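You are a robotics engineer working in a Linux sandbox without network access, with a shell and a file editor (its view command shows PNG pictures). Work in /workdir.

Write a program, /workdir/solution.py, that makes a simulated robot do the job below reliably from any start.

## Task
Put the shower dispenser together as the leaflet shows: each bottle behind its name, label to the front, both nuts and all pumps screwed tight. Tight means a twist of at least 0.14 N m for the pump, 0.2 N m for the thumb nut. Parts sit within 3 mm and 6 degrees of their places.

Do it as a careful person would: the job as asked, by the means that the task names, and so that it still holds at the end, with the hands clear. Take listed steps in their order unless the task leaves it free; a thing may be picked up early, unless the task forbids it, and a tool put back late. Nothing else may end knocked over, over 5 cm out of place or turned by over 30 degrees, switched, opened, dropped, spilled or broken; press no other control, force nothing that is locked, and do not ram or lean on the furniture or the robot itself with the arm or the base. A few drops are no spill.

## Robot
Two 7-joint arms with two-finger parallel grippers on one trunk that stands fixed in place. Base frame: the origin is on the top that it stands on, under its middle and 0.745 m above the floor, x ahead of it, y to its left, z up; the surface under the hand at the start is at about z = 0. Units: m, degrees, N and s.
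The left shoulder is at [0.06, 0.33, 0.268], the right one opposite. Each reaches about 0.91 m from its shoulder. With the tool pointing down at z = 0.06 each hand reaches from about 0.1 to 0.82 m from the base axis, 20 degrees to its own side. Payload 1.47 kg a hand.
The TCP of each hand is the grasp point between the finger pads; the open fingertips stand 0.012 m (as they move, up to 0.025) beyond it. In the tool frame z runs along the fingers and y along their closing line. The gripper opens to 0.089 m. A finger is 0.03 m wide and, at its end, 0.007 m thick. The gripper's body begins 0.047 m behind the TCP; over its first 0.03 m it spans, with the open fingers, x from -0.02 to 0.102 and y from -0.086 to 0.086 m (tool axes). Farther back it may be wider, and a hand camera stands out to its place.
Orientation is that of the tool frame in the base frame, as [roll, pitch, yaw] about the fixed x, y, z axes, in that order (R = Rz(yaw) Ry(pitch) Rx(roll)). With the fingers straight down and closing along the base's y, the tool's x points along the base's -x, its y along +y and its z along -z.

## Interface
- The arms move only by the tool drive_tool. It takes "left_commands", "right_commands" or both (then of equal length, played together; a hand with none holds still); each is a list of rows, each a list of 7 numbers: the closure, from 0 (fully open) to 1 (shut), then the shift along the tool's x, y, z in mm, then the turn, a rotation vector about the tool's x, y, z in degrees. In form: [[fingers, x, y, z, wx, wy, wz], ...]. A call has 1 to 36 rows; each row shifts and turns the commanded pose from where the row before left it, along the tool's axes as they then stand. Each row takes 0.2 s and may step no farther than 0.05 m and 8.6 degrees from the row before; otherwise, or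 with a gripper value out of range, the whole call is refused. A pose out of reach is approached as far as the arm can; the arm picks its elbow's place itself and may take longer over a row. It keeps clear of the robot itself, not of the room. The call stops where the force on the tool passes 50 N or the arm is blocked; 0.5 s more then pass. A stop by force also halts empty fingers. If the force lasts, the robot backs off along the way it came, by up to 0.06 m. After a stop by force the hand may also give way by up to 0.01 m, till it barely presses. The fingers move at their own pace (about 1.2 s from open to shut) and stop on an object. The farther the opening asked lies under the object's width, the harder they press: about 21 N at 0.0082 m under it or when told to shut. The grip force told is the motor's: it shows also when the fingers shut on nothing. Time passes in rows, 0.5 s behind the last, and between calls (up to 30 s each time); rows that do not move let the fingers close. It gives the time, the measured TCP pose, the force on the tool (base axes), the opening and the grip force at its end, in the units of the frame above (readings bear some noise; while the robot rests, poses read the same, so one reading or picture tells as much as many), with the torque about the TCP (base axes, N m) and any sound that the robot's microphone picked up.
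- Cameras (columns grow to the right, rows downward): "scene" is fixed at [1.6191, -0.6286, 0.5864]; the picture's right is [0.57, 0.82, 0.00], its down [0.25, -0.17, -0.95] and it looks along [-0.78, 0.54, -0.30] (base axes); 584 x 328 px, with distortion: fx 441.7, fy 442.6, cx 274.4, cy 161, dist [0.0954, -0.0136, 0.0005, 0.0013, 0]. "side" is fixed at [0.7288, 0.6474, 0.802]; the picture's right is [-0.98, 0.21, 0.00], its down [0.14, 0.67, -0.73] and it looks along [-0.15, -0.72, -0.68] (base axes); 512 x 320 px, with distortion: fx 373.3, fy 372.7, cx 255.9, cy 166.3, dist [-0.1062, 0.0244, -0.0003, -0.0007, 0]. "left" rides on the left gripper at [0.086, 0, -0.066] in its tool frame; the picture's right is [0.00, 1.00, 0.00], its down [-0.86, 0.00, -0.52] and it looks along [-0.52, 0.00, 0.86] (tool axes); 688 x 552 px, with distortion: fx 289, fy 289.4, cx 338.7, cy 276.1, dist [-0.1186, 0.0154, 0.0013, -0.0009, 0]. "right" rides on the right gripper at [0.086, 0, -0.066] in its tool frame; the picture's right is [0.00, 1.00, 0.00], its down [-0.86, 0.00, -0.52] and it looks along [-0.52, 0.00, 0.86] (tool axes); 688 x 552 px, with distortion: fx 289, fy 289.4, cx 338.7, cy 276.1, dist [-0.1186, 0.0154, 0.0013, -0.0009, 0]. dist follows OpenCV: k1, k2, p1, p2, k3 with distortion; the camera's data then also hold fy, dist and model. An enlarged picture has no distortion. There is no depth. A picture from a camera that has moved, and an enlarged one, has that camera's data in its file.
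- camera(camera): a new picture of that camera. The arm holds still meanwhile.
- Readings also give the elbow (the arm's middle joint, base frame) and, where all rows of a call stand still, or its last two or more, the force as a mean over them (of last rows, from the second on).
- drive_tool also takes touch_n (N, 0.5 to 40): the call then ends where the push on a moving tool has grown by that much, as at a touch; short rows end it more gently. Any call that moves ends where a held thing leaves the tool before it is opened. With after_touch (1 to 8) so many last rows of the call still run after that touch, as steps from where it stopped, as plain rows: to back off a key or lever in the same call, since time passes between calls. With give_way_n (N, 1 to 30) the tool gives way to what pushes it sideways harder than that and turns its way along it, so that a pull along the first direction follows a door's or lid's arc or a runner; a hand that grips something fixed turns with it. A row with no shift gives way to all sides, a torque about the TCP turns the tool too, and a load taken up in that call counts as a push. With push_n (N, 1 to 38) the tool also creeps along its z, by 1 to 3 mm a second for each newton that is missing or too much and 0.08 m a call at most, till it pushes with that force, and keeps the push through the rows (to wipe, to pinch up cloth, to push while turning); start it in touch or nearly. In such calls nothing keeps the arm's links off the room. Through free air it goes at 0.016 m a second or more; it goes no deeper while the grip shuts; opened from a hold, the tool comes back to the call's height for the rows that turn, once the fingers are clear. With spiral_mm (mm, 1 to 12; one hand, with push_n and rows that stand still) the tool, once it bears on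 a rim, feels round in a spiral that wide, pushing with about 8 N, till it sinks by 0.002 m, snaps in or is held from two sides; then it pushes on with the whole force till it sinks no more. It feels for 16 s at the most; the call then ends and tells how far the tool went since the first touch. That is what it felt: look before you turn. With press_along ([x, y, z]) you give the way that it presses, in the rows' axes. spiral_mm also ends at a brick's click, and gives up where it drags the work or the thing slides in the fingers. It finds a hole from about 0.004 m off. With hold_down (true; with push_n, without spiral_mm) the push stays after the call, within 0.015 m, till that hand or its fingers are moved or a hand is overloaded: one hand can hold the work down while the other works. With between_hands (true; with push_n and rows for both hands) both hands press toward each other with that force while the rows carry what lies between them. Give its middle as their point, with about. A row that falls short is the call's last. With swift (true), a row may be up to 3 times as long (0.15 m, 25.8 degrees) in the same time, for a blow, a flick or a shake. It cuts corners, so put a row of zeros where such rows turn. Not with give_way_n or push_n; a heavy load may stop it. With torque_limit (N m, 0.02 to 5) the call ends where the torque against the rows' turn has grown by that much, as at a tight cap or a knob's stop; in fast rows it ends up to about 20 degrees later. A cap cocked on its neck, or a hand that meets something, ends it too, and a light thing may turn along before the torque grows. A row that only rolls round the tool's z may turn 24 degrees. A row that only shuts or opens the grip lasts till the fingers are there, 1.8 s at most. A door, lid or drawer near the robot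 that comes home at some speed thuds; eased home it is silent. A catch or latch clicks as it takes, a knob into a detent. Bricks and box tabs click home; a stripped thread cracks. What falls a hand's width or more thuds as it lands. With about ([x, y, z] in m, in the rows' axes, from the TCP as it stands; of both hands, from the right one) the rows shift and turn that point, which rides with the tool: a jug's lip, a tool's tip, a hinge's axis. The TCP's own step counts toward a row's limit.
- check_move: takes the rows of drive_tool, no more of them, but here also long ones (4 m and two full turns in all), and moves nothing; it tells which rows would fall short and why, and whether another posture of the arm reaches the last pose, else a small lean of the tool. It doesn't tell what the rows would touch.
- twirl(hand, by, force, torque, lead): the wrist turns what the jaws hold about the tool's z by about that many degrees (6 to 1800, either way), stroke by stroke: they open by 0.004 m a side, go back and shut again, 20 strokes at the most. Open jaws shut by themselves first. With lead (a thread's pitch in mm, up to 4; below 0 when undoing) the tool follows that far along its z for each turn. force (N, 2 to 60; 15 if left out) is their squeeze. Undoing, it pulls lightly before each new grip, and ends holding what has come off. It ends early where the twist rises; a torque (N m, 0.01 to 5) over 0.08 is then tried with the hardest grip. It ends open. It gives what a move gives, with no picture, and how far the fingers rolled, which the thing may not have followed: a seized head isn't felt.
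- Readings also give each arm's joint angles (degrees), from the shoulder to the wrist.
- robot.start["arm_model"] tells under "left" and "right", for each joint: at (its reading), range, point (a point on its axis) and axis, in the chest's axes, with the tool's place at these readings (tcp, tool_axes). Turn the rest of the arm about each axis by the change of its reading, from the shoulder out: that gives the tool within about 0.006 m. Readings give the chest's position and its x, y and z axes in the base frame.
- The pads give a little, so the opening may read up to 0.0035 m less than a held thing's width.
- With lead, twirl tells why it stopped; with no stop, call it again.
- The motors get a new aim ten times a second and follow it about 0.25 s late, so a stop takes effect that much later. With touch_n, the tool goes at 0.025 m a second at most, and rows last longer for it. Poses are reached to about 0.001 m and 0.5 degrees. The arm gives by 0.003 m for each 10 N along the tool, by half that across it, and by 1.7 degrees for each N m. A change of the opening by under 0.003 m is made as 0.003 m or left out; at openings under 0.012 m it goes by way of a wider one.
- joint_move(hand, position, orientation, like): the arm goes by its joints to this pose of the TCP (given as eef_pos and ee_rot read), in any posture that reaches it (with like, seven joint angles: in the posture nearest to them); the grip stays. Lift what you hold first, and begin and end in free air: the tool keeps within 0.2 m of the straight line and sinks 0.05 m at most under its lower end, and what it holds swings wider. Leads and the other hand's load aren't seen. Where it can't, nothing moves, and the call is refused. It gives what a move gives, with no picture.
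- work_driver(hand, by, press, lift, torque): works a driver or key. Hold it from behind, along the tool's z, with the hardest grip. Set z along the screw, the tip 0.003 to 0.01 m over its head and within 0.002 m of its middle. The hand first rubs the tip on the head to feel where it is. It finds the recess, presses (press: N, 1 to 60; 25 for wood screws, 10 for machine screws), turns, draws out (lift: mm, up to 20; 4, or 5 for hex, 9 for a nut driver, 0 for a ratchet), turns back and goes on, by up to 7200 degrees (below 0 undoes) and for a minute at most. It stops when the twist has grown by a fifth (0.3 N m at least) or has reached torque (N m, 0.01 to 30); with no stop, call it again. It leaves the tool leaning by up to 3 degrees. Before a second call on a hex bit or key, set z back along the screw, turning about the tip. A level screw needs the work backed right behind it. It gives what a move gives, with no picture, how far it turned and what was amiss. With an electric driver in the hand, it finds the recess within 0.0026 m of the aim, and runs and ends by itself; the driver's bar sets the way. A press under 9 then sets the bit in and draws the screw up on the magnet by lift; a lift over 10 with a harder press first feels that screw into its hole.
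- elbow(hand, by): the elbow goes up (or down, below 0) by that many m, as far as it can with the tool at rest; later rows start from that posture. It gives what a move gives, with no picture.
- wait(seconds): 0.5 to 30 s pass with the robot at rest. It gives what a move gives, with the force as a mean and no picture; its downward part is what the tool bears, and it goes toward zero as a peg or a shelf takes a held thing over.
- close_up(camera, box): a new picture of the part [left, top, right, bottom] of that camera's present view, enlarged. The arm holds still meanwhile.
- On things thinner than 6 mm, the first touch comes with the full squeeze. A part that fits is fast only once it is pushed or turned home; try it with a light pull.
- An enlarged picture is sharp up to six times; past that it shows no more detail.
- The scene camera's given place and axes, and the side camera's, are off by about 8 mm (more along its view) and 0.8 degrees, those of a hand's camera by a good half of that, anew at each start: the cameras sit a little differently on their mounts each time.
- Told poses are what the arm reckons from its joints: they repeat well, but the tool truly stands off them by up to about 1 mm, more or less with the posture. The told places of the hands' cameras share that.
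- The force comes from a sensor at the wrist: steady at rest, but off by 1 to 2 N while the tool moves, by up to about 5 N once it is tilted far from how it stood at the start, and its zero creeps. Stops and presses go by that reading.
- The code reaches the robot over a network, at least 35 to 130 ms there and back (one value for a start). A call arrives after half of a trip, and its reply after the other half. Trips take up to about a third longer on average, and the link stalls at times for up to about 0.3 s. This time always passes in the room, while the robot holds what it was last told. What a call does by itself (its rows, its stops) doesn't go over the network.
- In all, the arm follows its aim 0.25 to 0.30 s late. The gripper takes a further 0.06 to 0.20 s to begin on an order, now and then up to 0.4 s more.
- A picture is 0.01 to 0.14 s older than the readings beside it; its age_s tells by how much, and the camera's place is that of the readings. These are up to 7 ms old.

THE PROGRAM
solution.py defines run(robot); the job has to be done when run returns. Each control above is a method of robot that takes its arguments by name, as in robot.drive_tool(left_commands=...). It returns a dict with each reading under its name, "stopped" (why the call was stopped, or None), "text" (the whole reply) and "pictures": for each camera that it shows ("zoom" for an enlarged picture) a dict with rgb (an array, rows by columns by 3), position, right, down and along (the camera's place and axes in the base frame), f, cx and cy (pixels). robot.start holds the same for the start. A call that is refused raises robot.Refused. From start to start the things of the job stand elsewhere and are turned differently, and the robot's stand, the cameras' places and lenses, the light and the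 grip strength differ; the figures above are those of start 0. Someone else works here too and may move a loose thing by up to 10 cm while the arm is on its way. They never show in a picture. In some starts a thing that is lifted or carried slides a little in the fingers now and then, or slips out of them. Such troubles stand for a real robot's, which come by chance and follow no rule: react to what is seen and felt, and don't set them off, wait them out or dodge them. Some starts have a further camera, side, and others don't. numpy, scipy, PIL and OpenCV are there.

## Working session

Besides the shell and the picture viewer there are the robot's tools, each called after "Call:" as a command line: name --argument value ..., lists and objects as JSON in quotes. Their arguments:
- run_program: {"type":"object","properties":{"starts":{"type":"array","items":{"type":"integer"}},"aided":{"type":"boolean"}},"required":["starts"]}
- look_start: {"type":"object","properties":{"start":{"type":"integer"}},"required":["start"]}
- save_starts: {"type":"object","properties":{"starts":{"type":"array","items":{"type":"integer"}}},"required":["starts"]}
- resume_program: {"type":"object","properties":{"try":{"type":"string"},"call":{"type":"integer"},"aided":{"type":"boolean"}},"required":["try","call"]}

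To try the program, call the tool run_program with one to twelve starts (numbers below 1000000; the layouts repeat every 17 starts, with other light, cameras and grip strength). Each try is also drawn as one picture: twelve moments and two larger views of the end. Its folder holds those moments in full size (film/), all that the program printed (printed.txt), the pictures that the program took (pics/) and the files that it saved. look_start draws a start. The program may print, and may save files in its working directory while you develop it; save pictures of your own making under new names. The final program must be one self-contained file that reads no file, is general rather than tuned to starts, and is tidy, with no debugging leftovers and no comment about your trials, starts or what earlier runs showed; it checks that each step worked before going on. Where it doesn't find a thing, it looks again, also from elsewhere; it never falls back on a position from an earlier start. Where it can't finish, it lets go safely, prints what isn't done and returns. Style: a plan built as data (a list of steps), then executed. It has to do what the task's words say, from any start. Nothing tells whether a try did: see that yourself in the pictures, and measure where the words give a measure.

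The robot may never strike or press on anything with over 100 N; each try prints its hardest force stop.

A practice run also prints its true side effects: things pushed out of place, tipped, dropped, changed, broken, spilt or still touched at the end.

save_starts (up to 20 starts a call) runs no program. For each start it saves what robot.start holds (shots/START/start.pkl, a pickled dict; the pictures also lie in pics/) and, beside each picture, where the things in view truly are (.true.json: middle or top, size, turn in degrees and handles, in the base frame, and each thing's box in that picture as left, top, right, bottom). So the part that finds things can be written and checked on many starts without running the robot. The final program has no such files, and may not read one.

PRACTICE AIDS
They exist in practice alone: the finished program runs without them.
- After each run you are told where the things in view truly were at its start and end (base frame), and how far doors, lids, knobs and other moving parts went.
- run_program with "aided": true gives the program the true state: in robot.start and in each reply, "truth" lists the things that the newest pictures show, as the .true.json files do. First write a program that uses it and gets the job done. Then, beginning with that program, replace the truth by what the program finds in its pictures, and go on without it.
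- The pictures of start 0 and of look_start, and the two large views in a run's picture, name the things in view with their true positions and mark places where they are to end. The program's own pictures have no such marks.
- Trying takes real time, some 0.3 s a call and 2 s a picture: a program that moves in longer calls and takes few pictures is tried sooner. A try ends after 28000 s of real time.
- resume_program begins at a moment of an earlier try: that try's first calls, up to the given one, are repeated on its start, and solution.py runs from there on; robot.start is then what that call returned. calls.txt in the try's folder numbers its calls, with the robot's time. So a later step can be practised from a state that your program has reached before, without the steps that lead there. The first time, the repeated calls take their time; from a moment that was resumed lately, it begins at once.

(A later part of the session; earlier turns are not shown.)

```bash
cd /workdir && cat src/a_base.py src/b_arm.py
```

```text
"""Assemble the shower dispenser: three bottles, the locking bar, two thumb nuts, three pumps.

Poses are 4x4 matrices in the base frame. A part's frame has its origin under the middle of its
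foot, z up and x toward its front (name plates, label, nozzle). Lengths in m, angles in degrees.
"""
from contextlib import suppress
from dataclasses import dataclass, replace
from functools import cache
from itertools import cycle, islice, permutations, product

import cv2
import numpy as np
from scipy.spatial import ConvexHull
from scipy.spatial.transform import Rotation

# ---------------------------------------------------------------- dimensions of the kit

BOARD_TOP = 0.009
BASE_HALF, BASE_TOP = (0.045, 0.140), 0.012
POCKET_YS, POCKET_HALF, POCKET_TOP = (-0.07, 0.0, 0.07), 0.031, 0.037
POST_YS, POST_RADIUS, POST_TOP, STUD_TOP = (-0.122, 0.122), 0.007, 0.117, 0.136
BOTTLE_HALF, BOTTLE_SHOULDER, BOTTLE_TOP = 0.025, 0.105, 0.131
NECK_RADIUS, MOUTH_RADIUS = 0.012, 0.0095
BAR_HALF, BAR_THICK, BAR_REST = (0.022, 0.137), 0.006, 0.012
NUT_RADIUS, NUT_HEIGHT = 0.0123, 0.016
COLLAR_RADIUS, COLLAR_HEIGHT, HEAD_RADIUS, PUMP_TOP = 0.016, 0.016, 0.0113, 0.040
NOZZLE_REACH, TUBE_RADIUS, TUBE_LENGTH = 0.032, 0.003, 0.100
RACK_HALF, RACK_ENDS, RACK_SHELF, RACK_TOP = 0.021, (-0.114, 0.124), 0.036, 0.112
COLLAR_SEAT = 0.1192


@dataclass(frozen=True)
class Thread:
    """Its pitch, the turn from its start until it is tight, the twist to feel, and the last pull after that."""
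    pitch: float
    travel: float
    twist: float
    last_pull: int

    @property
    def depth(self):
        return self.pitch * self.travel / 360


THREADS = {"nut": Thread(0.001, 2160, 0.22, 75), "pump": Thread(0.003, 714, 0.17, 9)}

# ---------------------------------------------------------------- the robot

FULL_OPENING = 0.0888
SHOULDER = {"left": np.array([0.06, 0.33, 0.268]), "right": np.array([0.06, -0.33, 0.268])}
UPPER_ARM, FOREARM, WRIST_OFFSET, HAND_LENGTH = 0.298, 0.351, 0.076, 0.247
CAMERA = np.array([0.086, 0.0, -0.066])
WRIST_RANGE = 150
UP = np.array([0.0, 0.0, 1.0])
DOWN = np.diag([1.0, -1.0, -1.0, 1.0])


class Setback(Exception):
    """A step did not work out this time; it may be tried again."""


class Refusal(Setback):
    """The robot turned a call down, so nothing has moved."""


def wrap(angle):
    return (angle + 180) % 360 - 180


def norm(vector):
    return float(np.linalg.norm(vector))


def pose(position=(0, 0, 0), turn=(0, 0, 0)):
    """Pose from a position and a rotation vector."""
    out = np.eye(4)
    out[:3, :3] = cv2.Rodrigues(np.radians(np.array(turn, float)))[0]
    out[:3, 3] = position
    return out


def upright(position, yaw):
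    return pose(position, (0, 0, yaw))


def raised(frame, height):
    return pose(UP * height) @ frame


def inverse(frame):
    return np.linalg.inv(frame)


def apply(frame, points):
    return np.asarray(points, float) @ frame[:3, :3].T + frame[:3, 3]


def turn_of(frame):
    return Rotation.from_matrix(frame[:3, :3]).as_rotvec(degrees=True)


def heading(frame):
    """Turn about the vertical that is left when the tilt is taken out."""
    return float(np.degrees(np.arctan2(frame[1, 0] - frame[0, 1], frame[0, 0] + frame[1, 1])))


def bearing(vector):
    return float(np.degrees(np.arctan2(vector[1], vector[0])))


def tilt(frame):
    return float(np.degrees(np.arccos(np.clip(frame[2, 2], -1, 1))))


def tool_pose(position, yaw, lean=(0, 0, 0)):
    """Fingers down, the camera toward yaw, then leant about the tool's own axes."""
    return upright(position, yaw) @ DOWN @ pose(turn=lean)


def tool_yaw(tool):
    return heading(tool @ DOWN)


def tool_lean(tool):
    return turn_of(inverse(tool_pose((0, 0, 0), tool_yaw(tool))) @ tool)


def leant(tool):
    return tilt(tool @ DOWN)


def fingertip_reach(opening):
    """How far the fingertips stand beyond the TCP; the linkage swings on an arc."""
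    return -0.0308 + np.sqrt(0.055 ** 2 - ((opening - 0.018) / 2) ** 2)


# ---------------------------------------------------------------- moving

class Link:
    """The connection to the robot, with its latest readings."""

    def __init__(self, robot):
        self.robot = robot
        self.state = dict(robot.start)

    def act(self, control, **arguments):
        try:
            reply = getattr(self.robot, control)(**arguments)
        except self.robot.Refused as refusal:
            raise Refusal(f"{control} was refused: {refusal}") from None
        self.state.update(reply)
        return reply


class Arm:
    def __init__(self, link, name):
        self.link, self.name = link, name
        self.side = 1 if name == "left" else -1
        self.closure = 0.0
        self.aim = self.tool
        self.lens = Lens()

    def read(self, key):
        return np.array(self.link.state[f"{self.name}_{key}"], float)

    @property
    def tool(self):
        turn = Rotation.from_euler("xyz", self.read("ee_rot"), degrees=True)
        return pose(self.read("eef_pos"), turn.as_rotvec(degrees=True))

    @property
    def position(self):
        return self.read("eef_pos")

    @property
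    def opening(self):
        return float(self.read("opening"))

    def azimuth(self, position):
        """The tool's yaw at which the last joint is in the middle of its range."""
        return bearing(position - SHOULDER[self.name])

    def wrist_turn(self, tool):
        return wrap(tool_yaw(tool) - self.azimuth(tool[:3, 3]))

    @property
    def yaw(self):
        """The aimed yaw, counted on past a half turn as the last joint counts it."""
        rough = self.azimuth(self.position) + self.side * self.read("joint angles")[6]
        return rough + wrap(tool_yaw(self.aim) - rough)

    def wrist(self, tool):
        """The way from the shoulder to the middle of the wrist."""
        axis = tool[:3, 2]
        flange = tool[:3, 3] - HAND_LENGTH * axis - SHOULDER[self.name]
        outward = flange * (1, 1, 0) - (flange[:2] @ axis[:2]) * axis
        return flange - WRIST_OFFSET * outward / norm(outward)

    def spare_reach(self, tool):
        wrist = self.wrist(tool)
        return min(UPPER_ARM + FOREARM - 0.009 - norm(wrist), norm(wrist[:2]) - 0.10 + min(wrist[2], 0))

    def forearm_points(self, tool):
        """The outline of the elbow and the forearm, with the elbow as high as it goes."""
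        wrist = self.wrist(tool)
        way = wrist / norm(wrist)
        above = (UP - way[2] * way) / np.sqrt(1 - way[2] ** 2)
        out = (UPPER_ARM ** 2 - FOREARM ** 2 + norm(wrist) ** 2) / (2 * norm(wrist))
        elbow = out * way + np.sqrt(max(0, UPPER_ARM ** 2 - out ** 2)) * above
        girth = np.linspace(0.085, 0.055, 8)[:, None, None] * np.vstack([np.eye(3), -np.eye(3)])
        return (SHOULDER[self.name] + np.linspace(elbow, wrist, 8)[:, None] + girth).reshape(-1, 3)

    def reaches(self, tool):
        return self.spare_reach(tool) > 0 and abs(self.wrist_turn(tool)) <= WRIST_RANGE

    def run(self, control, **arguments):
        """Call a control that leaves the aim where the tool is."""
        reply = self.link.act(control, **arguments)
        self.aim = self.tool
        return reply

    def drive(self, rows, **options):
        """Play rows of [shift in m, turn]; returns why they were stopped, or None."""
        for first in range(0, len(rows), 36):
            part = np.array(rows[first:first + 36], float)
            commands = [[self.closure, *(row[:3] * 1000).tolist(), *row[3:].tolist()] for row in part]
            aim = self.aim
            stopped = self.run("drive_tool", **{f"{self.name}_commands": commands}, **options)["stopped"]
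            if stopped:
                return stopped
            for row in part:
                aim = aim @ pose(row[:3], row[3:])
            # The readings scatter about the aim, so they correct it only in part.
            slip = inverse(self.aim) @ aim
            if norm(slip[:3, 3]) < 0.002 and norm(turn_of(slip)) < 1:
                self.aim = self.aim @ pose(0.7 * slip[:3, 3], 0.7 * turn_of(slip))
        return None

    def detour(self, first, last):
        """A waypoint that keeps a wide swing from passing close to the shoulder."""
        ends = [tool[:2, 3] - SHOULDER[self.name][:2] for tool in (first, last)]
        middle = (ends[0] + ends[1]) / 2
        radius = min(map(norm, ends))
        if norm(middle) > min(radius, 0.33) - 0.01:
            return []
        spot = np.r_[SHOULDER[self.name][:2] + middle * radius / norm(middle), first[2, 3]]
        turn = (self.wrist_turn(first) + self.wrist_turn(last)) / 2
        return [tool_pose(spot, self.azimuth(spot) + turn, (tool_lean(first) + tool_lean(last)) / 2)]

    def within_reach(self, tool):
        """The pose, drawn in toward the shoulder as far as the arm needs."""
        inward = upright((0, 0, 0), self.azimuth(tool[:3, 3]))[:3, 0] * -0.01
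        for _ in range(15):
            if self.spare_reach(tool) > 0.003 or norm(tool[:2, 3] - SHOULDER[self.name][:2]) < 0.4:
                break
            tool = pose(inward) @ tool
        return tool

    def sweep(self, targets, start, speed=0.1, spin=60, yaw=None):
        """Poses a row apart along straight legs; the wrist takes the way round that its range allows."""
        poses, here, yaw_here = [], start, self.yaw
        for target in targets:
            yaw_there = self.azimuth(target[:3, 3]) + self.wrist_turn(target) if yaw is None else yaw
            if abs(wrap(yaw_there - yaw_here)) < 20 and abs(self.wrist_turn(target)) > WRIST_RANGE:
                yaw_there = yaw_here + wrap(yaw_there - yaw_here)
            before = np.r_[here[:3, 3], yaw_here, tool_lean(here)]
            change = np.r_[target[:3, 3], yaw_there, tool_lean(target)] - before
            angle = abs(change[3]) + norm(change[4:])
            count = int(np.ceil(max(norm(change[:3]) / speed, angle / spin) / 0.2 - 1e-4))
            weights = np.r_[0.5, np.ones(count - 1), 0.5] if count > 1 else np.ones(count)
            for share in np.cumsum(weights) / weights.sum():
                values = before + share * change
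                poses.append(tool_pose(values[:3], values[3], values[4:]))
            here, yaw_here = target, yaw_there
        return poses

    def rows_through(self, targets, speed, spin, yaw=None):
        poses = [self.aim, *self.sweep(targets, self.aim, speed, spin, yaw)]
        steps = [inverse(here) @ there for here, there in zip(poses, poses[1:])]
        return [np.r_[step[:3, 3], turn_of(step)] for step in steps]

    def move(self, *targets, speed=0.2, yaw=None, brisk=False):
        """Move through free air and make sure of arriving."""
        rows = self.rows_through(targets, speed, 90 if brisk else 42, yaw)
        stopped = self.drive(rows + [np.zeros(6)] * (2 if brisk else 1), **({"swift": True} if brisk else {}))
        if not stopped and not self.stands_at(targets[-1]):
            stopped = self.drive([np.zeros(6)] * 2) or norm(self.read("contact_force")) > 8 and "it met something"
        if not stopped and not self.stands_at(targets[-1]):
            stopped = self.drive(self.rows_through(targets[-1:], 0.05, 20, yaw) + [np.zeros(6)] * 2)
        if stopped or not self.stands_at(targets[-1]):
            raise Setback(f"the {self.name} hand did not arrive ({stopped or 'out of reach'})")

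    def stands_at(self, target):
        miss = inverse(target) @ self.tool
        return norm(miss[:3, 3]) < 0.003 and norm(turn_of(miss)) < 2

    def approach(self, target, touch, speed=0.025):
        """Move slowly until something is touched; tells whether it was."""
        return self.drive(self.rows_through([target], speed, 20), touch_n=touch) is not None

    def look(self, at=None, zoom=1):
        """A picture of the hand's camera, enlarged round a point if asked."""
        view = View(self.link.act("camera", camera=self.name)["pictures"][self.name], self)
        if zoom == 1:
            return view
        size = np.array(view.rgb.shape[1::-1])
        half = size / zoom / 2
        middle = np.clip(view.pixels(at), half, size - half)
        box = [int(edge) for edge in (*(middle - half), *(middle + half))]
        return View(self.link.act("close_up", camera=self.name, box=box)["pictures"]["zoom"], self)

    def set_opening(self, opening):
        """Have the fingers go to this opening during the next move."""
        self.closure = float(np.clip(1 - opening / FULL_OPENING, 0, 1))

    def grip(self, opening=0.0):
        self.set_opening(opening)
        self.drive([np.zeros(6)])

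    def swing(self, tool):
        """Go by the joints, into the posture that has the elbow up over the line from the shoulder to the wrist."""
        like = [-self.side * bearing(self.wrist(tool)), 10, 0, 90, 0, 80, self.side * self.wrist_turn(tool)]
        self.run("joint_move", hand=self.name, position=tool[:3, 3].tolist(), like=[float(angle) for angle in like],
                 orientation=Rotation.from_matrix(tool[:3, :3]).as_euler("xyz", degrees=True).tolist())
        if leant(tool) > 25:
            with suppress(Setback):
                self.run("elbow", hand=self.name, by=0.2)

    @property
    def strayed(self):
        return abs(self.read("joint angles")[2]) > 25
```

```bash
cd /workdir && rm -rf src_v8 && cp -r src src_v8 && ./build.sh && cat src/c_space.py src/f_hands.py
```

```text
1951 solution.py


# ---------------------------------------------------------------- free space

def block(low, high, spacing=0.01):
    """Points over the faces of a box."""
    axes = [np.linspace(a, b, max(2, int(np.ceil(abs(b - a) / spacing)) + 1)) for a, b in zip(low, high)]
    points = np.array(list(product(*axes)))
    return points[(np.isclose(points, low) | np.isclose(points, high)).any(axis=1)]


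def ring(radius, z, count=24):
    angle = np.linspace(0, 2 * np.pi, count, endpoint=False)
    return np.c_[radius * np.cos(angle), radius * np.sin(angle), np.full(count, z)]


def hand_pieces(opening):
    """The fingers, their links and the hand's body, as clouds of points in the tool frame."""
    inner, tip = opening / 2, fingertip_reach(opening)
    knuckle = np.array([0, np.interp(opening, [0, 0.045, 0.089], [0.055, 0.071, 0.087]),
                        np.interp(opening, [0, 0.045, 0.089], [-0.041, -0.047, -0.069])])
    link = np.linspace([0, inner + 0.016, tip - 0.042], knuckle, 9)
    root = np.linspace([0, inner + 0.003, tip - 0.042], [0, 0.015, -0.06], 9)
    finger = [np.vstack([block((-0.016, inner, tip - 0.04), (0.016, inner + 0.007, tip)),
                         block((-0.010, inner + 0.007, tip - 0.04), (0.010, inner + 0.013, tip - 0.01))]),
              np.vstack([bar + (x, 0, 0) for bar in (link, root) for x in np.linspace(-0.011, 0.011, 5)])]
    round_slice = np.sign(ring(1, 0, 32)) * np.abs(ring(1, 0, 32)) ** 0.6
    body = [round_slice * (np.interp(z, [-0.145, -0.047], [0.036, 0.024]), 0.051, 0) + (0, 0, z)
            for z in np.linspace(-0.145, -0.047, 8)]
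    return [*finger, *[piece * (1, -1, 1) for piece in finger],
            np.vstack([*body, block((-0.02, -0.04, -0.048), (0.02, 0.04, -0.047), 0.006)])]


def hand_points(opening):
    """The outline of the hand, with its plug, camera and wrist."""
    return np.vstack([*hand_pieces(opening),
                      block((-0.056, -0.018, -0.119), (-0.033, 0.018, -0.081), 0.013),
                      block((0.074, -0.014, -0.097), (0.109, 0.014, -0.062), 0.007),
                      np.linspace((0.036, 0, -0.118), (0.08, 0, -0.087), 6),
                      ring(0.052, -0.16), ring(0.05, -0.20), ring(0.06, -0.24), ring(0.07, -0.30)])


def fingertips(opening):
    sides = [side * (opening / 2 + thickness) for side in (-1, 1) for thickness in (0, 0.007)]
    return np.array([(x, y, fingertip_reach(opening)) for x, y in product((-0.015, 0, 0.015), sides)])


class Box:
    def __init__(self, frame, low, high):
        low, high = np.array(low, float), np.array(high, float)
        middle = frame @ pose((low + high) / 2)
        self.into, self.half = inverse(middle), (high - low) / 2
        extent = np.abs(middle[:3, :3]) @ self.half
        self.low, self.high = middle[:3, 3] - extent, middle[:3, 3] + extent

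    def distance(self, points):
        beyond = np.abs(apply(self.into, points)) - self.half
        return np.linalg.norm(np.maximum(beyond, 0), axis=1) + np.minimum(beyond.max(axis=1), 0)


def clearance(points, boxes, enough=0.02):
    """The least distance from the points to the boxes, below zero where one is inside."""
    low, high = points.min(axis=0) - enough, points.max(axis=0) + enough
    near = [box for box in boxes if (box.low < high).all() and (box.high > low).all()]
    return min([enough] + [float(box.distance(points).min()) for box in near])


SOLIDS = {
    "bottle": [((-BOTTLE_HALF, -BOTTLE_HALF, 0), (BOTTLE_HALF, BOTTLE_HALF, BOTTLE_SHOULDER)),
               ((-NECK_RADIUS, -NECK_RADIUS, BOTTLE_SHOULDER), (NECK_RADIUS, NECK_RADIUS, BOTTLE_TOP))],
    "bar": [((-BAR_HALF[0], -BAR_HALF[1], 0), (BAR_HALF[0], BAR_HALF[1], BAR_THICK))],
    "nut": [((-0.011, -0.011, 0), (0.011, 0.011, NUT_HEIGHT))],
    "pump": [((-0.015, -0.015, 0), (0.015, 0.015, COLLAR_HEIGHT)),
             ((-0.011, -0.011, COLLAR_HEIGHT), (0.011, 0.011, PUMP_TOP)),
             ((0, -0.004, 0.032), (NOZZLE_REACH, 0.004, 0.038)),
             ((-0.003, -0.003, -TUBE_LENGTH), (0.003, 0.003, 0))],
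    "holder": [((-BASE_HALF[0], -BASE_HALF[1], 0), (BASE_HALF[0], BASE_HALF[1], BASE_TOP)),
               ((-POCKET_HALF, -0.101, 0), (POCKET_HALF, 0.101, POCKET_TOP)),
               *[((-POST_RADIUS, y - POST_RADIUS, 0), (POST_RADIUS, y + POST_RADIUS, POST_TOP)) for y in POST_YS],
               *[((-0.003, y - 0.003, 0), (0.003, y + 0.003, STUD_TOP)) for y in POST_YS]],
    "bar rest": [((-0.026, y - 0.007, -BAR_REST), (0.026, y + 0.007, 0)) for y in (-0.035, 0.035)],
    "rack": [((-RACK_HALF, RACK_ENDS[0], RACK_SHELF - 0.006), (RACK_HALF, RACK_ENDS[1], RACK_TOP)),
             *[((-RACK_HALF, y - 0.006 * (y > 0), 0), (RACK_HALF, y + 0.006 * (y < 0), RACK_TOP)) for y in RACK_ENDS]],
}


def solids(kind, frame):
    return [Box(frame, low, high) for low, high in SOLIDS[kind]]


def outline(kind):
    return np.vstack([block(low, high, 0.015) for low, high in SOLIDS[kind]])


# ---------------------------------------------------------------- picking up and setting down

@dataclass(frozen=True)
class Handle:
    """How a kind of part is gripped, and the heights over its seat that matter when it is set down."""
    width: float
    play: float
    lowest: float
    lowest_aslant: float
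    lined_up: float
    first_touch: float
    slack: float
    spiral_mm: float


HANDLES = {
    "bottle": Handle(2 * NECK_RADIUS, 0.026, 0.1065, 0.107, 0.050, 0.032, 0.006, 3),
    "bar": Handle(2 * BAR_HALF[0], 0.018, -0.004, 0, 0.045, 0.032, 0.008, 2),
    "nut": Handle(2 * NUT_RADIUS, 0.017, 0.003, 0.001, 0.030, 0.013, 0.0035, 3),
    "pump": Handle(2 * COLLAR_RADIUS, 0.016, 0.0035, -0.003, 0.125, 0.012, 0.003, 4),
}
ALL_ROUND = tuple(range(-180, 180, 15))
GRIP_YAWS = {"bottle": ALL_ROUND, "bar": (-90, 90), "nut": ALL_ROUND, "pump": (0, 180)}
LEANS = (0, 10, -10, 20, -20, 30, -30)

# Further places by which a lying part can be shifted, each with the width there.
SPARE_GRIPS = {
    "bottle": [((0, 0, z), 2 * BOTTLE_HALF) for z in (0.025, 0.055, 0.085)],
    "bar": [((0, y, 0.002), 2 * BAR_HALF[0]) for y in (-0.115, 0.115)],
    "pump": [((0, 0, z), 2 * TUBE_RADIUS) for z in np.arange(-0.08, -0.015, 0.01)],
}
PARKING = {"left": np.array([0.28, 0.30, 0.42]), "right": np.array([0.30, -0.42, 0.40])}
LOOKING_HEIGHT = 0.32
EASY = 5

# Where the hand passes, as steps back along the fingers and up from its grip.
WAY_IN = ((0, 0), (0.02, 0), (0.05, 0), (0.075, 0), (0.075, 0.05))
PICK_PATH = (*WAY_IN, (0, 0.03), (0, 0.06), (0, 0.1))
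SHIFT_PATH = (*WAY_IN, (0.025, 0.03), (0.025, 0.06))
PLACE_PATH = ((0, 0), (0, 0.03), (0.06, 0))


def hold_of(kind, yaw, lean=0.0, aslant=False):
    """The tool's pose in the frame of the part that it holds."""
    handle, angle = HANDLES[kind], np.radians(lean)
    height = (handle.lowest_aslant if aslant else handle.lowest) + 0.008 * np.cos(angle) + 0.015 * abs(np.sin(angle))
    return tool_pose((0, 0, height), yaw, (0, lean, 0)) @ pose((0, 0, 0.008 - fingertip_reach(handle.width)))


def holds_of(part, shifting):
    """Ways to hold a part as it rests: how awkward each is, the hold, and the width between the fingers."""
    kind, width = part.kind, HANDLES[part.kind].width
    if not fallen(part):
        for yaw, lean in product(GRIP_YAWS[kind], LEANS):
            yield abs(lean) / 7 + (yaw / 50) ** 2 * (kind == "bottle"), hold_of(kind, yaw, lean), width
    elif overturned(part):
        for yaw, lean in product(ALL_ROUND, LEANS if shifting else (60,)):
            yield 0, upside_down(NUT_HEIGHT) @ hold_of(kind, yaw, lean, aslant=True), width
    else:
        for roll, slant, side in product((0, 20, -20), (30, 45, 60, 75, 90), (0, 1)):
            hold = hold_of(kind, bearing(part.frame[2]) + roll + 180 * side, slant * (2 * side - 1), aslant=True)
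            yield abs(roll) / 12 + (kind == "nut" and slant == 45), hold, width
    if shifting:
        yield from pinches(part) if kind == "nut" else spare_holds(part)


def spare_holds(part):
    """Holds that are good only for shifting a long part out of a tight place."""
    kind, into = part.kind, inverse(part.frame)
    lengthwise = part.frame[:3, 1 if kind == "bar" else 2]
    if abs(lengthwise[2]) < (0.65 if kind == "pump" else 0.4):
        rolls = (0,) if kind == "bottle" else (0, 8, -8, 16, -16)
        for (point, width), turn, lean, roll in product(SPARE_GRIPS[kind], (0, 180), range(-35, 36, 5), rolls):
            tool = tool_pose(apply(part.frame, point), bearing(lengthwise) + turn, (roll, lean, 0))
            awkward = 1 + 15 * norm(np.subtract(point, HEARTS[kind])) + abs(roll) / 12 + abs(lean) / 40
            yield awkward, into @ backed(tool, fingertip_reach(width) - 0.006), width


def pinches(nut):
    """Holds for shifting a nut. The leading corners of the pads reach close to a wall, and a little way under a shelf."""
    body = apply(nut.frame, np.vstack(SHAPES["nut"].pieces))
    for turn, lean, aside in product(ALL_ROUND, (-40, -32, -24, -12, -1, 1, 12, 24, 32), (0, 0.007, 0.013, 0.018)):
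        tool = tool_pose(heart(nut), bearing(nut.frame[:3, 2]) + turn, (0, lean, 0))
        across = apply(inverse(tool), body)[:, 1]
        width, askew = np.ptp(across), abs(np.sin(np.radians(2 * turn))) * (not nut_on_end(nut))
        tool = tool @ pose((-np.sign(lean) * aside - 0.006 * np.tan(np.radians(lean)), across.min() + width / 2, 0))
        awkward = 1 + 3 * askew + abs(lean) / 40 + (aside / 0.006) ** 2
        yield awkward, inverse(nut.frame) @ backed(tool, fingertip_reach(width) - 0.006), round(width, 3)


def off_the_floor(part, hold, width):
    """The hold, raised as far as the fingertips need to clear what the part lies on."""
    floor = max(underside(part.kind, part.frame), 0)
    if not fallen(part):
        floor = min(floor, BOARD_TOP)
    tips = apply(part.frame @ hold, fingertips(width))
    return inverse(part.frame) @ raised(part.frame @ hold, max(0, floor + 0.001 - tips[:, 2].min()))


@cache
def hand_above_tips(opening):
    points = hand_points(opening)
    return points[points[:, 2] < fingertip_reach(opening) - 0.012]


def backed(tool, distance):
    return tool @ pose((0, 0, -distance))


@dataclass
class Grasp:
    part: Part
    arm: Arm
    hold: np.ndarray
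    width: float
    goal: np.ndarray
    cost: float
    origin: np.ndarray = None

    @property
    def place(self):
        return self.goal @ self.hold

    @property
    def firm(self):
        return max(self.width - 0.005, 0.001) < self.arm.opening < self.width + 0.005

    @property
    def opening(self):
        return self.width + HANDLES[self.part.kind].play


class Hands:
    """The two arms; one works while the other is parked."""

    def __init__(self, link, bench):
        self.bench = bench
        self.arms = [Arm(link, "right"), Arm(link, "left")]
        self.grasp, self.failed_picks = None, []
        # The obstacles' boxes are oversize; as a last resort a hand that feels its way may cut into them this far.
        self.leeway = 0.0

    def use(self, arm):
        for other in self.arms:
            if other is not arm:
                self.park(other)

    def park(self, arm):
        spot = PARKING[arm.name]
        if norm(arm.position - spot) > 0.02:
            self.travel(arm, tool_pose(spot, arm.azimuth(spot)))

    def nearest(self, spot):
        """The arm that reaches this spot at ease, by preference the one already at work."""
        return max(self.arms, key=lambda arm: min(arm.spare_reach(tool_pose(spot, 0)), 0.05)
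                   + 0.2 * min(arm.side * spot[1], -0.05) - 0.01 * norm(arm.position - spot))

    def own_body(self, arm, parked=False):
        """Rough boxes round the trunk and the other hand."""
        other = next(other for other in self.arms if other is not arm)
        tool = tool_pose(PARKING[other.name], other.azimuth(PARKING[other.name])) if parked else other.tool
        return [Box(np.eye(4), (-0.1, -0.05, 0), (0.125, 0.05, 0.6)), Box(tool, (-0.07, -0.1, -0.5), (0.12, 0.1, 0.03))]

    def obstacles(self, arm, without=None, parked=False):
        return self.bench.obstacles(without) + self.own_body(arm, parked)

    def travel(self, arm, target):
        """Rise enough to clear everything, cross over and come down. Far or sharply turning moves
        go by the joints, which keeps the elbow up; with a load, only the turning ones do."""
        points, load = hand_points(max(arm.opening, FULL_OPENING * (1 - arm.closure))), self.grasp
        if load:
            points = np.vstack([points, apply(inverse(load.hold), outline(load.part.kind))])
        things, body = self.bench.obstacles(load and load.part), self.own_body(arm)
        start, best = arm.aim, (-np.inf, 0, [])
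        by_joints = max(leant(start), leant(target)) > 35 and norm(turn_of(inverse(start) @ target)) > 20
        by_joints |= not load and (arm.strayed or norm((target - start)[:2, 3]) > 0.15)
        lowest = min(start[2, 3], target[2, 3], 0.36)
        if by_joints:
            lowest = 0.36 if load and load.part.kind != "nut" else LOOKING_HEIGHT
        for height in np.arange(lowest, 0.40, 0.015):
            first, last = (arm.within_reach(raised(tool, max(0, height - tool[2, 3]))) for tool in (start, target))
            legs = [first, *arm.detour(first, last), last]
            passing = [apply(tool, points) for tool in arm.sweep(legs[1:], first) or [last]]
            room, elbow_room = (min(clearance(cloud, boxes, 0.015) for cloud in passing) for boxes in (things, body))
            # The arm keeps clear of the robot by itself, so that counts for less.
            if room + elbow_room / 10 > best[0] + 0.001:
                best = (room + elbow_room / 10, room, legs)
            if min(room, elbow_room) > 0.014:
                break
        _, room, legs = best
        if room < 0:
            raise Setback(f"the {arm.name} hand finds no free way")
        pace = {"speed": 0.15} if load else {"speed": 0.3, "brisk": True}
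        if not by_joints:
            arm.move(*legs, *[target] * bool(load), **pace)
        else:
            try:
                arm.move(legs[0], **pace)
            except Setback:
                if load or arm.position[2] < 0.28:
                    raise
            if load:
                arm.swing(arm.within_reach(tool_pose(legs[-1][:3, 3], tool_yaw(legs[-1]))))
            arm.swing(legs[-1])
        if not arm.stands_at(target):
            arm.move(target, speed=0.15 if load else 0.2)

    def look_around(self, centre, arm=None, back=0.07, zoom=1):
        """Views of a spot from four sides, from above everything."""
        spot = np.r_[centre[:2], LOOKING_HEIGHT]
        arm, views = arm or self.nearest(spot), []
        for turn in np.array([-135, -45, 45, 135]) * (-1 if arm.wrist_turn(arm.aim) > 0 else 1):
            stand = apply(upright(spot, arm.azimuth(spot) + turn), (back, 0, 0))
            views += self.look_from([(arm, arm.within_reach(tool_pose(stand, arm.azimuth(stand) + turn)))], centre, zoom)
        return views

    def look_from(self, stands, at, zoom):
        """The view, as a list, from the first of these arms and poses that is free and in reach."""
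        for arm, tool in stands:
            points = apply(tool, hand_points(FULL_OPENING))
            if arm.reaches(tool) and clearance(points, self.obstacles(arm, parked=True)) > 0.012:
                self.use(arm)
                arm.set_opening(FULL_OPENING)
                with suppress(Refusal):
                    self.travel(arm, tool)
                    return [arm.look(at, zoom)]
        return []

    def look_at_front(self, frame, eye, leans, zoom=1):
        """The view, as a list, of a frame's origin from a place in front of it."""
        eye = apply(frame, eye)
        arms = sorted(self.arms, key=lambda arm: -arm.side * frame[1, 3])
        return self.look_from([(arm, tool_pose(eye, heading(frame) + turn, (0, lean, 0)) @ pose(-CAMERA))
                               for lean, turn, arm in product(leans, (0, 35, -35), arms)], frame[:3, 3], zoom)

    def look_under(self, centre, zoom=1):
        """Views of a spot from low down on either side of the rack."""
        sides = [upright(centre, heading(self.bench.rack.frame) + turn) for turn in (-160, 160, 20, -20)]
        return [view for side in sides for view in self.look_at_front(side, (0.28, 0, 0.255), (0, -20), zoom)]

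    def options(self, part, goals, shifting_holds):
        """Each grasp that has both the part and one of the goals in reach."""
        lying, righting = fallen(part), fallen(part) and not shifting_holds
        turns = range(0, 360, 30) if righting else (0, 180) if part.kind == "bar" else (0,)
        for (awkward, hold, width), arm in product(shifting_holds or holds_of(part, shifting=False), self.arms):
            hold, setting = off_the_floor(part, hold, width), np.eye(4)
            pick = part.frame @ hold
            if leant(pick) > 66 or not (arm.reaches(pick) and arm.reaches(raised(pick, 0.15))):
                continue
            if righting and overturned(part):
                # One hold cannot turn a nut right over, so it is first laid on its side.
                setting = resting("nut", tool_pose((0, 0, 0), 0, (0, -30, 0)) @ inverse(hold))
            awkward += 4 * max(0, -arm.side * pick[1, 3]) + 3 * sum(
                other is arm and np.abs(failed - pick).max() < 0.3 for other, failed in self.failed_picks)
            for (rank, goal), turn in product(enumerate(goals), turns):
                if part.kind == "nut" and not lying and not shifting_holds:
                    goal = upright(goal[:3, 3], arm.azimuth(goal[:3, 3]) - tool_yaw(hold))
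                grasp = Grasp(part, arm, hold, width, goal @ pose(turn=(0, 0, turn)) @ setting, awkward + 0.1 * rank)
                place = grasp.place
                if leant(place) < 66 and arm.reaches(place) and arm.reaches(raised(place, 0.13)):
                    spare = min(map(arm.spare_reach, (pick, raised(pick, 0.15), place, raised(place, 0.13))))
                    grasp.cost += 60 * max(0, (0.06 if righting else 0.02) - spare)
                    grasp.cost += abs(wrap(tool_yaw(place) - tool_yaw(pick))) / 180
                    for tool in (pick, place):
                        grasp.cost += (arm.wrist_turn(tool) / 170) ** 2 + lying * (leant(tool) / 50) ** 2
                        # Reaching far outward swings the shoulder's housing toward the leaflet.
                        grasp.cost += max(0, arm.side * bearing(arm.wrist(tool)) - 25) / 10
                    yield grasp

    def best_grasp(self, part, goals, shifting_holds=(), limit=np.inf):
        """The least awkward grasp that leaves hand and arm room where the part is and where it goes, or None."""
        boxes = {arm: self.obstacles(arm, part, parked=True) for arm in self.arms}
        best, rooms = None, {}

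        def room_along(grasp, tool, path):
            arm, key = grasp.arm, (grasp.arm, tool.tobytes())
            if key not in rooms:
                rooms[key] = clearance(arm.forearm_points(tool), boxes[arm], 0.012) if fallen(part) else 0.012
                for back, up in path:
                    if rooms[key] > 0.002:
                        points = apply(raised(backed(tool, back), up), hand_above_tips(grasp.opening))
                        leeway = self.leeway * (back < 0.06 and path is not PLACE_PATH)
                        rooms[key] = min(rooms[key], clearance(points, boxes[arm], rooms[key]) + leeway)
            return rooms[key]

        for grasp in sorted(self.options(part, goals, shifting_holds), key=lambda grasp: grasp.cost):
            if grasp.cost >= limit:
                break
            pick = part.frame @ grasp.hold
            room = room_along(grasp, pick, SHIFT_PATH if shifting_holds else PICK_PATH)
            if room > 0.002:
                room = min(room, room_along(grasp, grasp.place, PLACE_PATH))
                stubbed = clearance(apply(pick, fingertips(grasp.opening)), boxes[grasp.arm]) < -0.001
                grasp.cost += (0.012 - room) * 400 + 12 * stubbed
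            if room > 0.002 and grasp.cost < limit:
                best, limit = grasp, grasp.cost
        return best

    def shifting_grasp(self, part, limit):
        """A grasp that shifts the part to where its next move is less awkward than the limit, or toward there."""
        def usable(way):
            hold = way[1]
            return self.best_grasp(part, [backed(part.frame @ hold, 0.025) @ inverse(hold)], [way])

        holds = list(islice(filter(usable, sorted(holds_of(part, shifting=True), key=lambda way: way[0])), 100))
        if not holds:
            return None
        rests, places, better = part.frame, self.bench.resting_places(part), []
        for frame in places:
            part.frame = frame
            trial = self.best_grasp(part, self.bench.next_places(part)[:2], limit=limit)
            better += [(trial.cost, frame)] if trial else []
            if sum(cost < EASY - 1 for cost, _ in better) == 8:
                break
        part.frame = rests
        if not better:
            return None
        goals = [frame for _, frame in sorted(better, key=lambda place: place[0])[:12]]

        def way_left(frame):
            return norm((frame - goals[0])[:2, 3])

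        places.sort(key=way_left)
        halfway = [frame for frame in places if way_left(frame) < way_left(rests) - 0.08]
        for choice in (goals, halfway, places if limit == np.inf else []):
            grasp = self.best_grasp(part, choice[::len(choice) // 60 + 1], holds)
            if grasp:
                return grasp
        return None

    def take(self, grasp):
        """Pick the part up from where it is seen to be just before."""
        part, arm, expected = grasp.part, grasp.arm, grasp.part.frame
        self.failed_picks.append((arm, part.frame @ grasp.hold))
        self.use(arm)
        arm.set_opening(grasp.opening)
        self.travel(arm, backed(part.frame @ grasp.hold, 0.075))
        match = self.bench.recheck(part, [arm.look()])
        if norm(part.frame[:3, 3] - expected[:3, 3]) > 0.008 or match < (0.62 if part.last_seen is None else 0.35):
            self.bench.lose(part)
            raise Setback(f"the {part.name} is not where it was seen")
        pick = part.frame @ grasp.hold
        arm.move(backed(pick, 0.07))
        unloaded = arm.read("contact_force")[2]
        if arm.approach(pick, touch=5) and norm(arm.position - pick[:3, 3]) > 0.005:
            self.bench.lose(part)
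            raise Setback(f"the fingers met something on the way to the {part.name}")
        arm.grip()
        if not grasp.firm:
            self.bench.lose(part)
            raise Setback(f"the fingers did not close on the {part.name}")
        across = apply(inverse(arm.tool), heart(part))[1]
        grasp.origin, grasp.hold = part.frame, inverse(part.frame) @ arm.tool @ pose((0, across, 0))
        if part.kind in THREADS and not fallen(part) and part.frame[2, 3] > BOARD_TOP + POST_TOP:
            self.free_from_thread(grasp, unloaded)
        self.grasp = grasp
        self.bench.fitted.discard(part)

    def free_from_thread(self, grasp, unloaded):
        """A part that has caught on its thread comes off only when it is turned back to the start and then pulled."""
        arm, axis = grasp.arm, pose(grasp.part.frame[:3, 3])
        arm.drive(arm.rows_through([axis @ pose(turn=(0, 0, 24)) @ inverse(axis) @ arm.aim], 0.02, 15), torque_limit=0.1)
        arm.drive(arm.rows_through([raised(arm.aim, 0.01)], 0.002, 15) + [np.zeros(6)] * 3)
        if arm.read("contact_force")[2] < unloaded - 2:
            arm.move(raised(arm.aim, -0.01), speed=0.02)
            self.bench.lose(grasp.part)
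            raise Setback(f"{grasp.part.name} does not come off its thread")

    def keep_hold(self):
        """Make sure that the load is still in the fingers, and note where it is."""
        grasp = self.grasp
        grasp.part.frame = grasp.arm.tool @ inverse(grasp.hold)
        if not grasp.firm:
            raise Setback(f"the {grasp.part.name} slipped out of the fingers")

    def draw_out(self):
        """Draw the load sideways from under whatever would be in the way of lifting the hand or the load."""
        grasp, arm = self.grasp, self.grasp.arm
        boxes, heights = self.bench.obstacles(grasp.part), np.arange(0, 0.15, 0.015)
        hand = np.vstack([apply(raised(arm.aim, height), hand_above_tips(grasp.width)) for height in heights])
        load = np.vstack([apply(raised(grasp.part.frame, height), outline(grasp.part.kind)) for height in heights[2:]])
        shifts = np.vstack([np.zeros(3), *[ring(radius, 0.002, 12) for radius in (0.01, 0.02, 0.03, 0.04)]])
        for swept, shift in product((np.vstack([hand, load]), hand), shifts):
            if clearance(swept + shift, boxes) > 0.002:
                arm.approach(pose(shift) @ arm.aim, touch=5)
                return
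        if arm.approach(raised(arm.aim, 0.12), touch=8):
            raise Setback(f"the {grasp.part.name} cannot be lifted from where it lies")

    def carry(self):
        """Lift the load clear and bring it over its goal."""
        grasp = self.grasp
        arm, kind = grasp.arm, grasp.part.kind
        standing_pump = kind == "pump" and not fallen(grasp.part)
        if fallen(grasp.part) or kind == "nut":
            self.draw_out()
        arm.move(raised(arm.aim, TUBE_LENGTH + 0.015 if standing_pump else 0.03), speed=0.08)
        self.keep_hold()
        self.travel(arm, raised(grasp.place, HANDLES[kind].lined_up))

    def look_at_load(self):
        """See how the load now sits in the fingers; returns the view."""
        grasp = self.grasp
        self.keep_hold()
        view = grasp.arm.look()
        self.bench.in_fingers(grasp.part, view, grasp.arm.tool)
        grasp.hold = inverse(grasp.part.frame) @ grasp.arm.tool
        return view

    def thread_tube(self, height):
        """Feel a pump's tube into the opening under it, then let the collar down to this height over its seat."""
        grasp, arm = self.grasp, self.grasp.arm
        for aside in ((0, 0), (0.006, 0), (-0.006, 0), (0, 0.006), (0, -0.006), (0.012, 0), (-0.012, 0)):
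            place = pose(upright((0, 0, 0), tool_yaw(grasp.place))[:3, :2] @ aside) @ grasp.place
            arm.move(raised(place, TUBE_LENGTH + 0.014), speed=0.08)
            touched = (arm.approach(raised(place, TUBE_LENGTH - 0.008), touch=2)
                       or arm.approach(raised(grasp.place, height), touch=5))
            self.keep_hold()
            if not touched:
                return
            arm.move(raised(arm.aim, 0.008))
        raise Setback(f"the tube of {grasp.part.name} does not go in")

    def lower(self, feel=True):
        """Set the load down by touch; tells whether it reached its goal."""
        grasp, arm = self.grasp, self.grasp.arm
        handle = HANDLES[grasp.part.kind]
        arm.move(raised(grasp.place, handle.first_touch), speed=0.08)
        arm.approach(raised(grasp.place, -0.004), touch=3, speed=0.015)
        self.keep_hold()
        if feel and arm.position[2] - grasp.place[2, 3] > handle.slack:
            downward = arm.aim[:3, :3].T @ -UP
            arm.drive([np.zeros(6)] * 3, push_n=4, spiral_mm=handle.spiral_mm, press_along=downward.tolist())
            self.keep_hold()
        return arm.position[2] - grasp.place[2, 3] < handle.slack

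    def push_with_tube(self):
        """Bring the held pump to its goal, push its tube gently ahead from there, and draw it back."""
        grasp, arm = self.grasp, self.grasp.arm
        self.carry()
        self.look_at_load()
        arm.approach(grasp.place, touch=3)
        start = arm.aim
        arm.approach(push_from(grasp.goal) @ start, touch=4, speed=0.015)
        arm.move(start, speed=0.05)
        self.keep_hold()

    def release(self):
        grasp, arm = self.grasp, self.grasp.arm
        grasp.part.frame, self.grasp, self.failed_picks, self.leeway = grasp.goal, None, [], 0.0
        arm.grip(grasp.width + 0.012)
        arm.move(backed(arm.aim, 0.06))

    def set_aside(self, goal):
        """Bring the load to a plain standing place and leave it there."""
        grasp = self.grasp
        grasp.goal = goal
        self.carry()
        self.look_at_load()
        if grasp.part.kind == "pump" and tilt(goal) < 25:
            self.thread_tube(0.016)
        self.lower(feel=False)
        self.release()
        self.bench.lose(grasp.part)

    def let_go(self):
        """After a setback: put a load back, open the fingers and draw back."""
        grasp = self.grasp
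        if grasp and grasp.firm:
            try:
                self.set_aside(grasp.origin if tilt(grasp.origin) < 25 else grasp.goal)
            except Setback:
                if self.grasp and grasp.firm:
                    grasp.arm.approach(raised(grasp.arm.aim, -grasp.arm.position[2]), touch=3)
        if self.grasp:
            self.bench.lose(grasp.part, grasp.arm.tool @ inverse(grasp.hold))
            self.grasp = None
        for arm in self.arms:
            if arm.closure > 0.9:
                arm.grip(arm.opening + 0.014)
            if arm.position[2] < 0.25:
                arm.drive(arm.rows_through([arm.within_reach(backed(arm.aim, 0.06))], 0.08, 30))
```

```bash
cd /workdir && cat src/g_job.py
```

```text
# ---------------------------------------------------------------- the job

STROKE = 270


class Job:
    def __init__(self, robot):
        self.link = Link(robot)
        self.bench = Bench()
        self.hands = Hands(self.link, self.bench)
        self.views = [View(robot.start["pictures"][arm.name], arm) for arm in self.hands.arms
                      if arm.name in robot.start["pictures"]]
        self.overviews = cycle([(0.45, 0.0), (0.45, -0.25), (0.45, 0.25)])

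    def find_holder(self):
        """Find the holder, and let both cameras learn their true places from it."""
        bench = self.bench
        views, self.views = self.views or self.hands.look_around(next(self.overviews)), []
        for view in views:
            view.lens.board = Lens().board * np.percentile(view.rgb[view.clear > 0], 65) / 125
            view.renew()
        bench.holder.frame = bench.spot_holder(views)
        if bench.holder.frame is None:
            raise Setback("the holder is not in sight")
        views = []
        for arm in self.hands.arms:
            views += self.hands.look_around(bench.holder.frame[:3, 3] + (0, 0.05 * arm.side, 0), arm, back=0.02)
        if not bench.calibrate(views):
            raise Setback("the holder and its name plates are not seen clearly")
        self.views = views

    def find_parts(self):
        bench = self.bench
        for part in bench.parts.values():
            part.frame = None
        for names, side in ((PUMPS, 1), (BOTTLES, -1)):
            group = [bench.parts[name] for name in names]
            spots = [part.frame[:3, 3] for part in group if bench.find(part, self.views)]
            views = self.hands.look_around(np.mean(spots or [apply(bench.holder.frame, (0, 0.25 * side, 0))], axis=0))
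            self.views += views
            for part in group:
                part.frame = None
            for part in group:
                bench.find(part, views)
        for part in bench.parts.values():
            if part.frame is None and not bench.find(part, self.views):
                self.search(part)
            elif part.kind == "bottle":
                self.find_label(part, self.views)
        bench.settle(self.views)

    def find_label(self, bottle, views):
        """Look at the faces of a standing bottle that are in doubt, until it is clear which one bears the label."""
        for _ in range(4):
            if self.bench.turn_to_label(bottle, views):
                return
            views = views + self.hands.look_at_front(bottle.frame, (0.11, 0, 0.27), (0, 20, 35))
        raise Setback(f"the label of the {bottle.name} is not to be found")

    def search(self, part):
        """Look for a part round where it was last, then over the whole board; returns the wide views that show it."""
        bench, hands = self.bench, self.hands
        if part.frame is not None:
            bench.lose(part)
        hints, looks = [], [(hands.look_around, apply(bench.holder.frame, (0.05, y, 0))) for y in (0, -0.25, 0.25)]
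        if part.kind == "nut" and bench.rack.frame is not None:
            looks.insert(0, (hands.look_under, bench.rack.frame[:3, 3]))
        if part.last_seen is not None:
            hints = [part.last_seen, bench.goal(part)]
            looks.insert(0, (hands.look_around, part.last_seen[:3, 3]))
        for look, centre in looks:
            views = look(centre)
            if not bench.find(part, views, hints, any_rest=True):
                continue
            zoom = ZOOMS[part.kind]
            if zoom > 1 or norm((heart(part) - centre)[:2]) > 0.06:
                closer = (hands.look_under(heart(part), zoom) if bench.under_rack(part)
                          else hands.look_around(heart(part), back=0.1, zoom=zoom))
                if not bench.find(part, closer, [part.frame], any_rest=True, sure=0.95):
                    continue
                views += closer if zoom == 1 else []
            if part.kind == "bottle" and not fallen(part):
                try:
                    self.find_label(part, views)
                except Setback:
                    bench.lose(part)
                    raise
            return views
        raise Setback(f"the {part.name} is not to be found")

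    def push_out(self, nut):
        """Borrow the nearest pump, and push a nut that no finger reaches out from under the rack with its tube."""
        bench, hands = self.bench, self.hands
        pump = min((bench.parts[name] for name in PUMPS), key=lambda pump: norm(pump.home[:3, 3] - heart(nut)))
        if pump.frame is None:
            self.search(pump)
        grasp = hands.best_grasp(pump, bench.pushing_places(pump, nut))
        if not grasp:
            raise Setback(f"no hand can bring a tube under the rack to {nut.name}")
        hands.take(grasp)
        hands.push_with_tube()
        hands.set_aside(pump.home)
        self.search(pump)

    def grasp_for_goal(self, part):
        """A grasp that takes the part to its goal. If it is hemmed in or has fallen, it is first shifted or stood up."""
        bench, hands = self.bench, self.hands
        for _ in range(7):
            grasp = hands.best_grasp(part, bench.next_places(part))
            if grasp and not fallen(part):
                return grasp
            if not grasp or grasp.cost > EASY:
                grasp = hands.shifting_grasp(part, grasp.cost - 2 if grasp else np.inf) or grasp
            if grasp:
                hands.take(grasp)
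                hands.set_aside(grasp.goal)
            else:
                hands.leeway = min(hands.leeway + 0.003, 0.006)
                if not bench.under_rack(part):
                    break
                self.push_out(part)
            self.search(part)
        bench.lose(part)
        raise Setback(f"no hand can get the {part.name} to its place")

    def fit_part(self, name):
        """Bring a part to its place: a bottle into its pocket, the bar, a nut or a pump onto its thread."""
        bench, hands, part = self.bench, self.hands, self.bench.parts[name]
        if bench.holder_in_doubt:
            bench.regain_holder(hands.look_around(bench.holder.frame[:3, 3]))
        if part.frame is None:
            for other in bench.disturbed(part, self.search(part)):
                self.search(other)
        if not bench.in_place(part):
            grasp, part.screwed = self.grasp_for_goal(part), 0.0
            hands.take(grasp)
            hands.carry()
            self.seat(grasp)
            hands.release()
            self.check(part, grasp.arm, bench.in_place)
        bench.fitted.add(part)

    def seat(self, grasp):
        """Line the load up with its place, by sight, and set it down there."""
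        bench, hands, part = self.bench, self.hands, grasp.part
        turn = pose(turn=(0, 0, heading(inverse(bench.goal(part)) @ grasp.goal)))
        for _ in range(3):
            bench.follow_holder([hands.look_at_load()])
            grasp.goal = bench.goal(part) @ turn
            if part.kind == "pump":
                if grasp.arm.position[2] - grasp.place[2, 3] > TUBE_LENGTH:
                    hands.thread_tube(0.04)
                bench.follow_neck(part, hands.look_at_load())
                grasp.goal = bench.goal(part)
            if hands.lower():
                return
            grasp.arm.move(raised(grasp.arm.aim, 0.025), speed=0.08)
        raise Setback(f"the {part.name} does not go down on its seat")

    def check(self, part, arm, as_it_should):
        """Look at a part from just above it and, if that leaves a doubt, from all sides."""
        bench, view = self.bench, arm.look()
        bench.follow_holder([view])
        spread = (0.003, 0.003, 0.002, 0, 0, 0 if part.kind == "nut" else 3)
        if bench.recheck(part, [view], spread) < 0.5 or not as_it_should(part):
            self.search(part)
        if not as_it_should(part):
            raise Setback(f"the {part.name} does not sit as it should")

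    def screw(self, name):
        """Turn a nut or a pump down its thread, stroke by stroke, and tighten it."""
        part = self.bench.parts[name]
        self.fit_part(name)
        thread, arm = THREADS[part.kind], self.hands.nearest(part.frame[:3, 3])
        self.hover(arm, part)
        if self.bench.recheck(part, [arm.look()], (0.002, 0.002, 0.0003, 0, 0, 3 * (part.kind == "pump"))) < 0.4:
            self.search(part)
            self.fit_part(name)
            self.hover(arm, part)
        snug = False
        while part.screwed < thread.travel + 400:
            room = self.grip_for_stroke(arm, part)
            if not snug:
                fast = int(np.clip(thread.travel - 60 - part.screwed, 0, room) // 18)
                snug = self.twist(arm, part, [18] * fast + [4] * int((room - 18 * fast) // 4), torque_limit=0.12)
            elif self.tighten(arm, part):
                break
            else:
                snug = False
        else:
            raise Setback(f"{name} does not come tight")
        arm.grip(HANDLES[part.kind].width + 0.012)
        arm.move(raised(arm.aim, 0.06))
        self.check(part, arm, self.bench.screwed_down)
        self.bench.fitted.add(part)

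    def hover(self, arm, part):
        self.hands.use(arm)
        arm.set_opening(HANDLES[part.kind].width + 0.012)
        self.hands.travel(arm, raised(self.stroke_start(arm, part)[0], 0.055))

    def stroke_start(self, arm, part):
        """The grip on a threaded part that has the wrist far back and spares a nozzle, and its yaw."""
        yaw = arm.azimuth(part.frame[:3, 3]) + STROKE / 2
        if part.kind == "pump":
            yaw = min(yaw, heading(part.frame) + 15 + 180 * np.floor((yaw + 15 - heading(part.frame)) / 180))
        return upright(part.frame[:3, 3], 0) @ hold_of(part.kind, yaw), yaw

    def grip_for_stroke(self, arm, part):
        """Take a fresh grip on a threaded part; gives the turn that the wrist then has room for."""
        width, (tool, yaw) = HANDLES[part.kind].width, self.stroke_start(arm, part)
        hovering = arm.position[2] - tool[2, 3] > 0.02
        if not hovering:
            arm.grip(width + 0.012)
        if part.kind == "nut" and not hovering:
            arm.move(tool, brisk=True)
        else:
            arm.move(raised(arm.aim, 0 if hovering else 0.042), raised(tool, 0.042), brisk=True)
            if arm.approach(tool, touch=5):
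                raise Setback(f"the fingers met something beside {part.name}")
        arm.grip()
        if abs(arm.opening - width) > 0.005:
            self.bench.lose(part)
            raise Setback(f"the fingers did not close on {part.name}")
        return yaw - arm.azimuth(part.frame[:3, 3]) + STROKE / 2

    def twist(self, arm, part, steps, **options):
        """Turn the gripped part clockwise, following its thread down; tells whether the twist stopped that."""
        thread, yaw = THREADS[part.kind], arm.yaw
        left = max(0, thread.travel - part.screwed)
        sinking = np.diff(np.minimum(np.cumsum([0, *steps]), left)) / 360 * thread.pitch
        stopped = arm.drive([np.array([0, 0, down, 0, 0, step]) for down, step in zip(sinking, steps)], **options)
        turn = yaw - arm.yaw
        part.frame = part.frame @ pose((0, 0, -min(turn, left) / 360 * thread.pitch), (0, 0, -turn))
        part.screwed += turn
        return stopped is not None

    def tighten(self, arm, part):
        """Turn slowly until the full twist is felt, and tell whether it was. The wrist swings back a little
        where it stops, so it then pulls on; the fingers slip before that can do harm."""
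        thread, idle = THREADS[part.kind], arm.read("moment")[2]
        if not self.twist(arm, part, [1.5] * 36, torque_limit=thread.twist):
            return False
        for pull in (thread.last_pull, 6, 6, 6):
            self.twist(arm, part, [3] * (pull // 3))
            if arm.read("moment")[2] - idle > thread.twist + 0.045:
                break
        return True

    def inspect(self):
        """Look the finished work over from all sides."""
        bench = self.bench
        views = self.hands.look_around(bench.holder.frame[:3, 3], back=0.04)
        bench.follow_holder(views)
        matches = fit(views, dict.fromkeys(bench.parts.values(), (0.003, 0.003, 0.002, 0, 0, 3)), bench.known)
        amiss = [part.name for part, match in matches.items()
                 if match < 0.35 or not (bench.screwed_down if part.kind in THREADS else bench.in_place)(part)]
        if amiss:
            raise Setback("not seen in place: " + ", ".join(amiss))

    def clear_hands(self):
        for arm in self.hands.arms:
            self.hands.park(arm)


PLAN = [("find the holder", Job.find_holder), ("find the parts", Job.find_parts)]
PLAN += [(f"stand the {name} behind its name", Job.fit_part, name) for name in BOTTLES]
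PLAN += [("lay the locking bar over the necks", Job.fit_part, "locking bar")]
PLAN += [step for name in NUTS + PUMPS
         for step in ((f"set {name} on its thread", Job.fit_part, name), (f"screw {name} tight", Job.screw, name))]
PLAN += [("look the work over", Job.inspect), ("clear the hands", Job.clear_hands)]
ATTEMPTS = 12

# A fit that has no edges or no views to go by ends in a ValueError.
TROUBLES = (Setback, ValueError)


def carry_out(job, title, action, *arguments):
    """Try a step until it works; tells whether it did."""
    for _ in range(ATTEMPTS):
        try:
            action(job, *arguments)
            return True
        except TROUBLES as trouble:
            print(f"{title}: {trouble}")
        with suppress(*TROUBLES):
            job.hands.let_go()
    return False


def run(robot):
    job = Job(robot)
    for number, step in enumerate(PLAN):
        if not carry_out(job, *step):
            with suppress(*TROUBLES):
                job.clear_hands()
            print("Not done:", "; ".join(step[0] for step in PLAN[number:]))
            return
    print("The dispenser is put together.")
```

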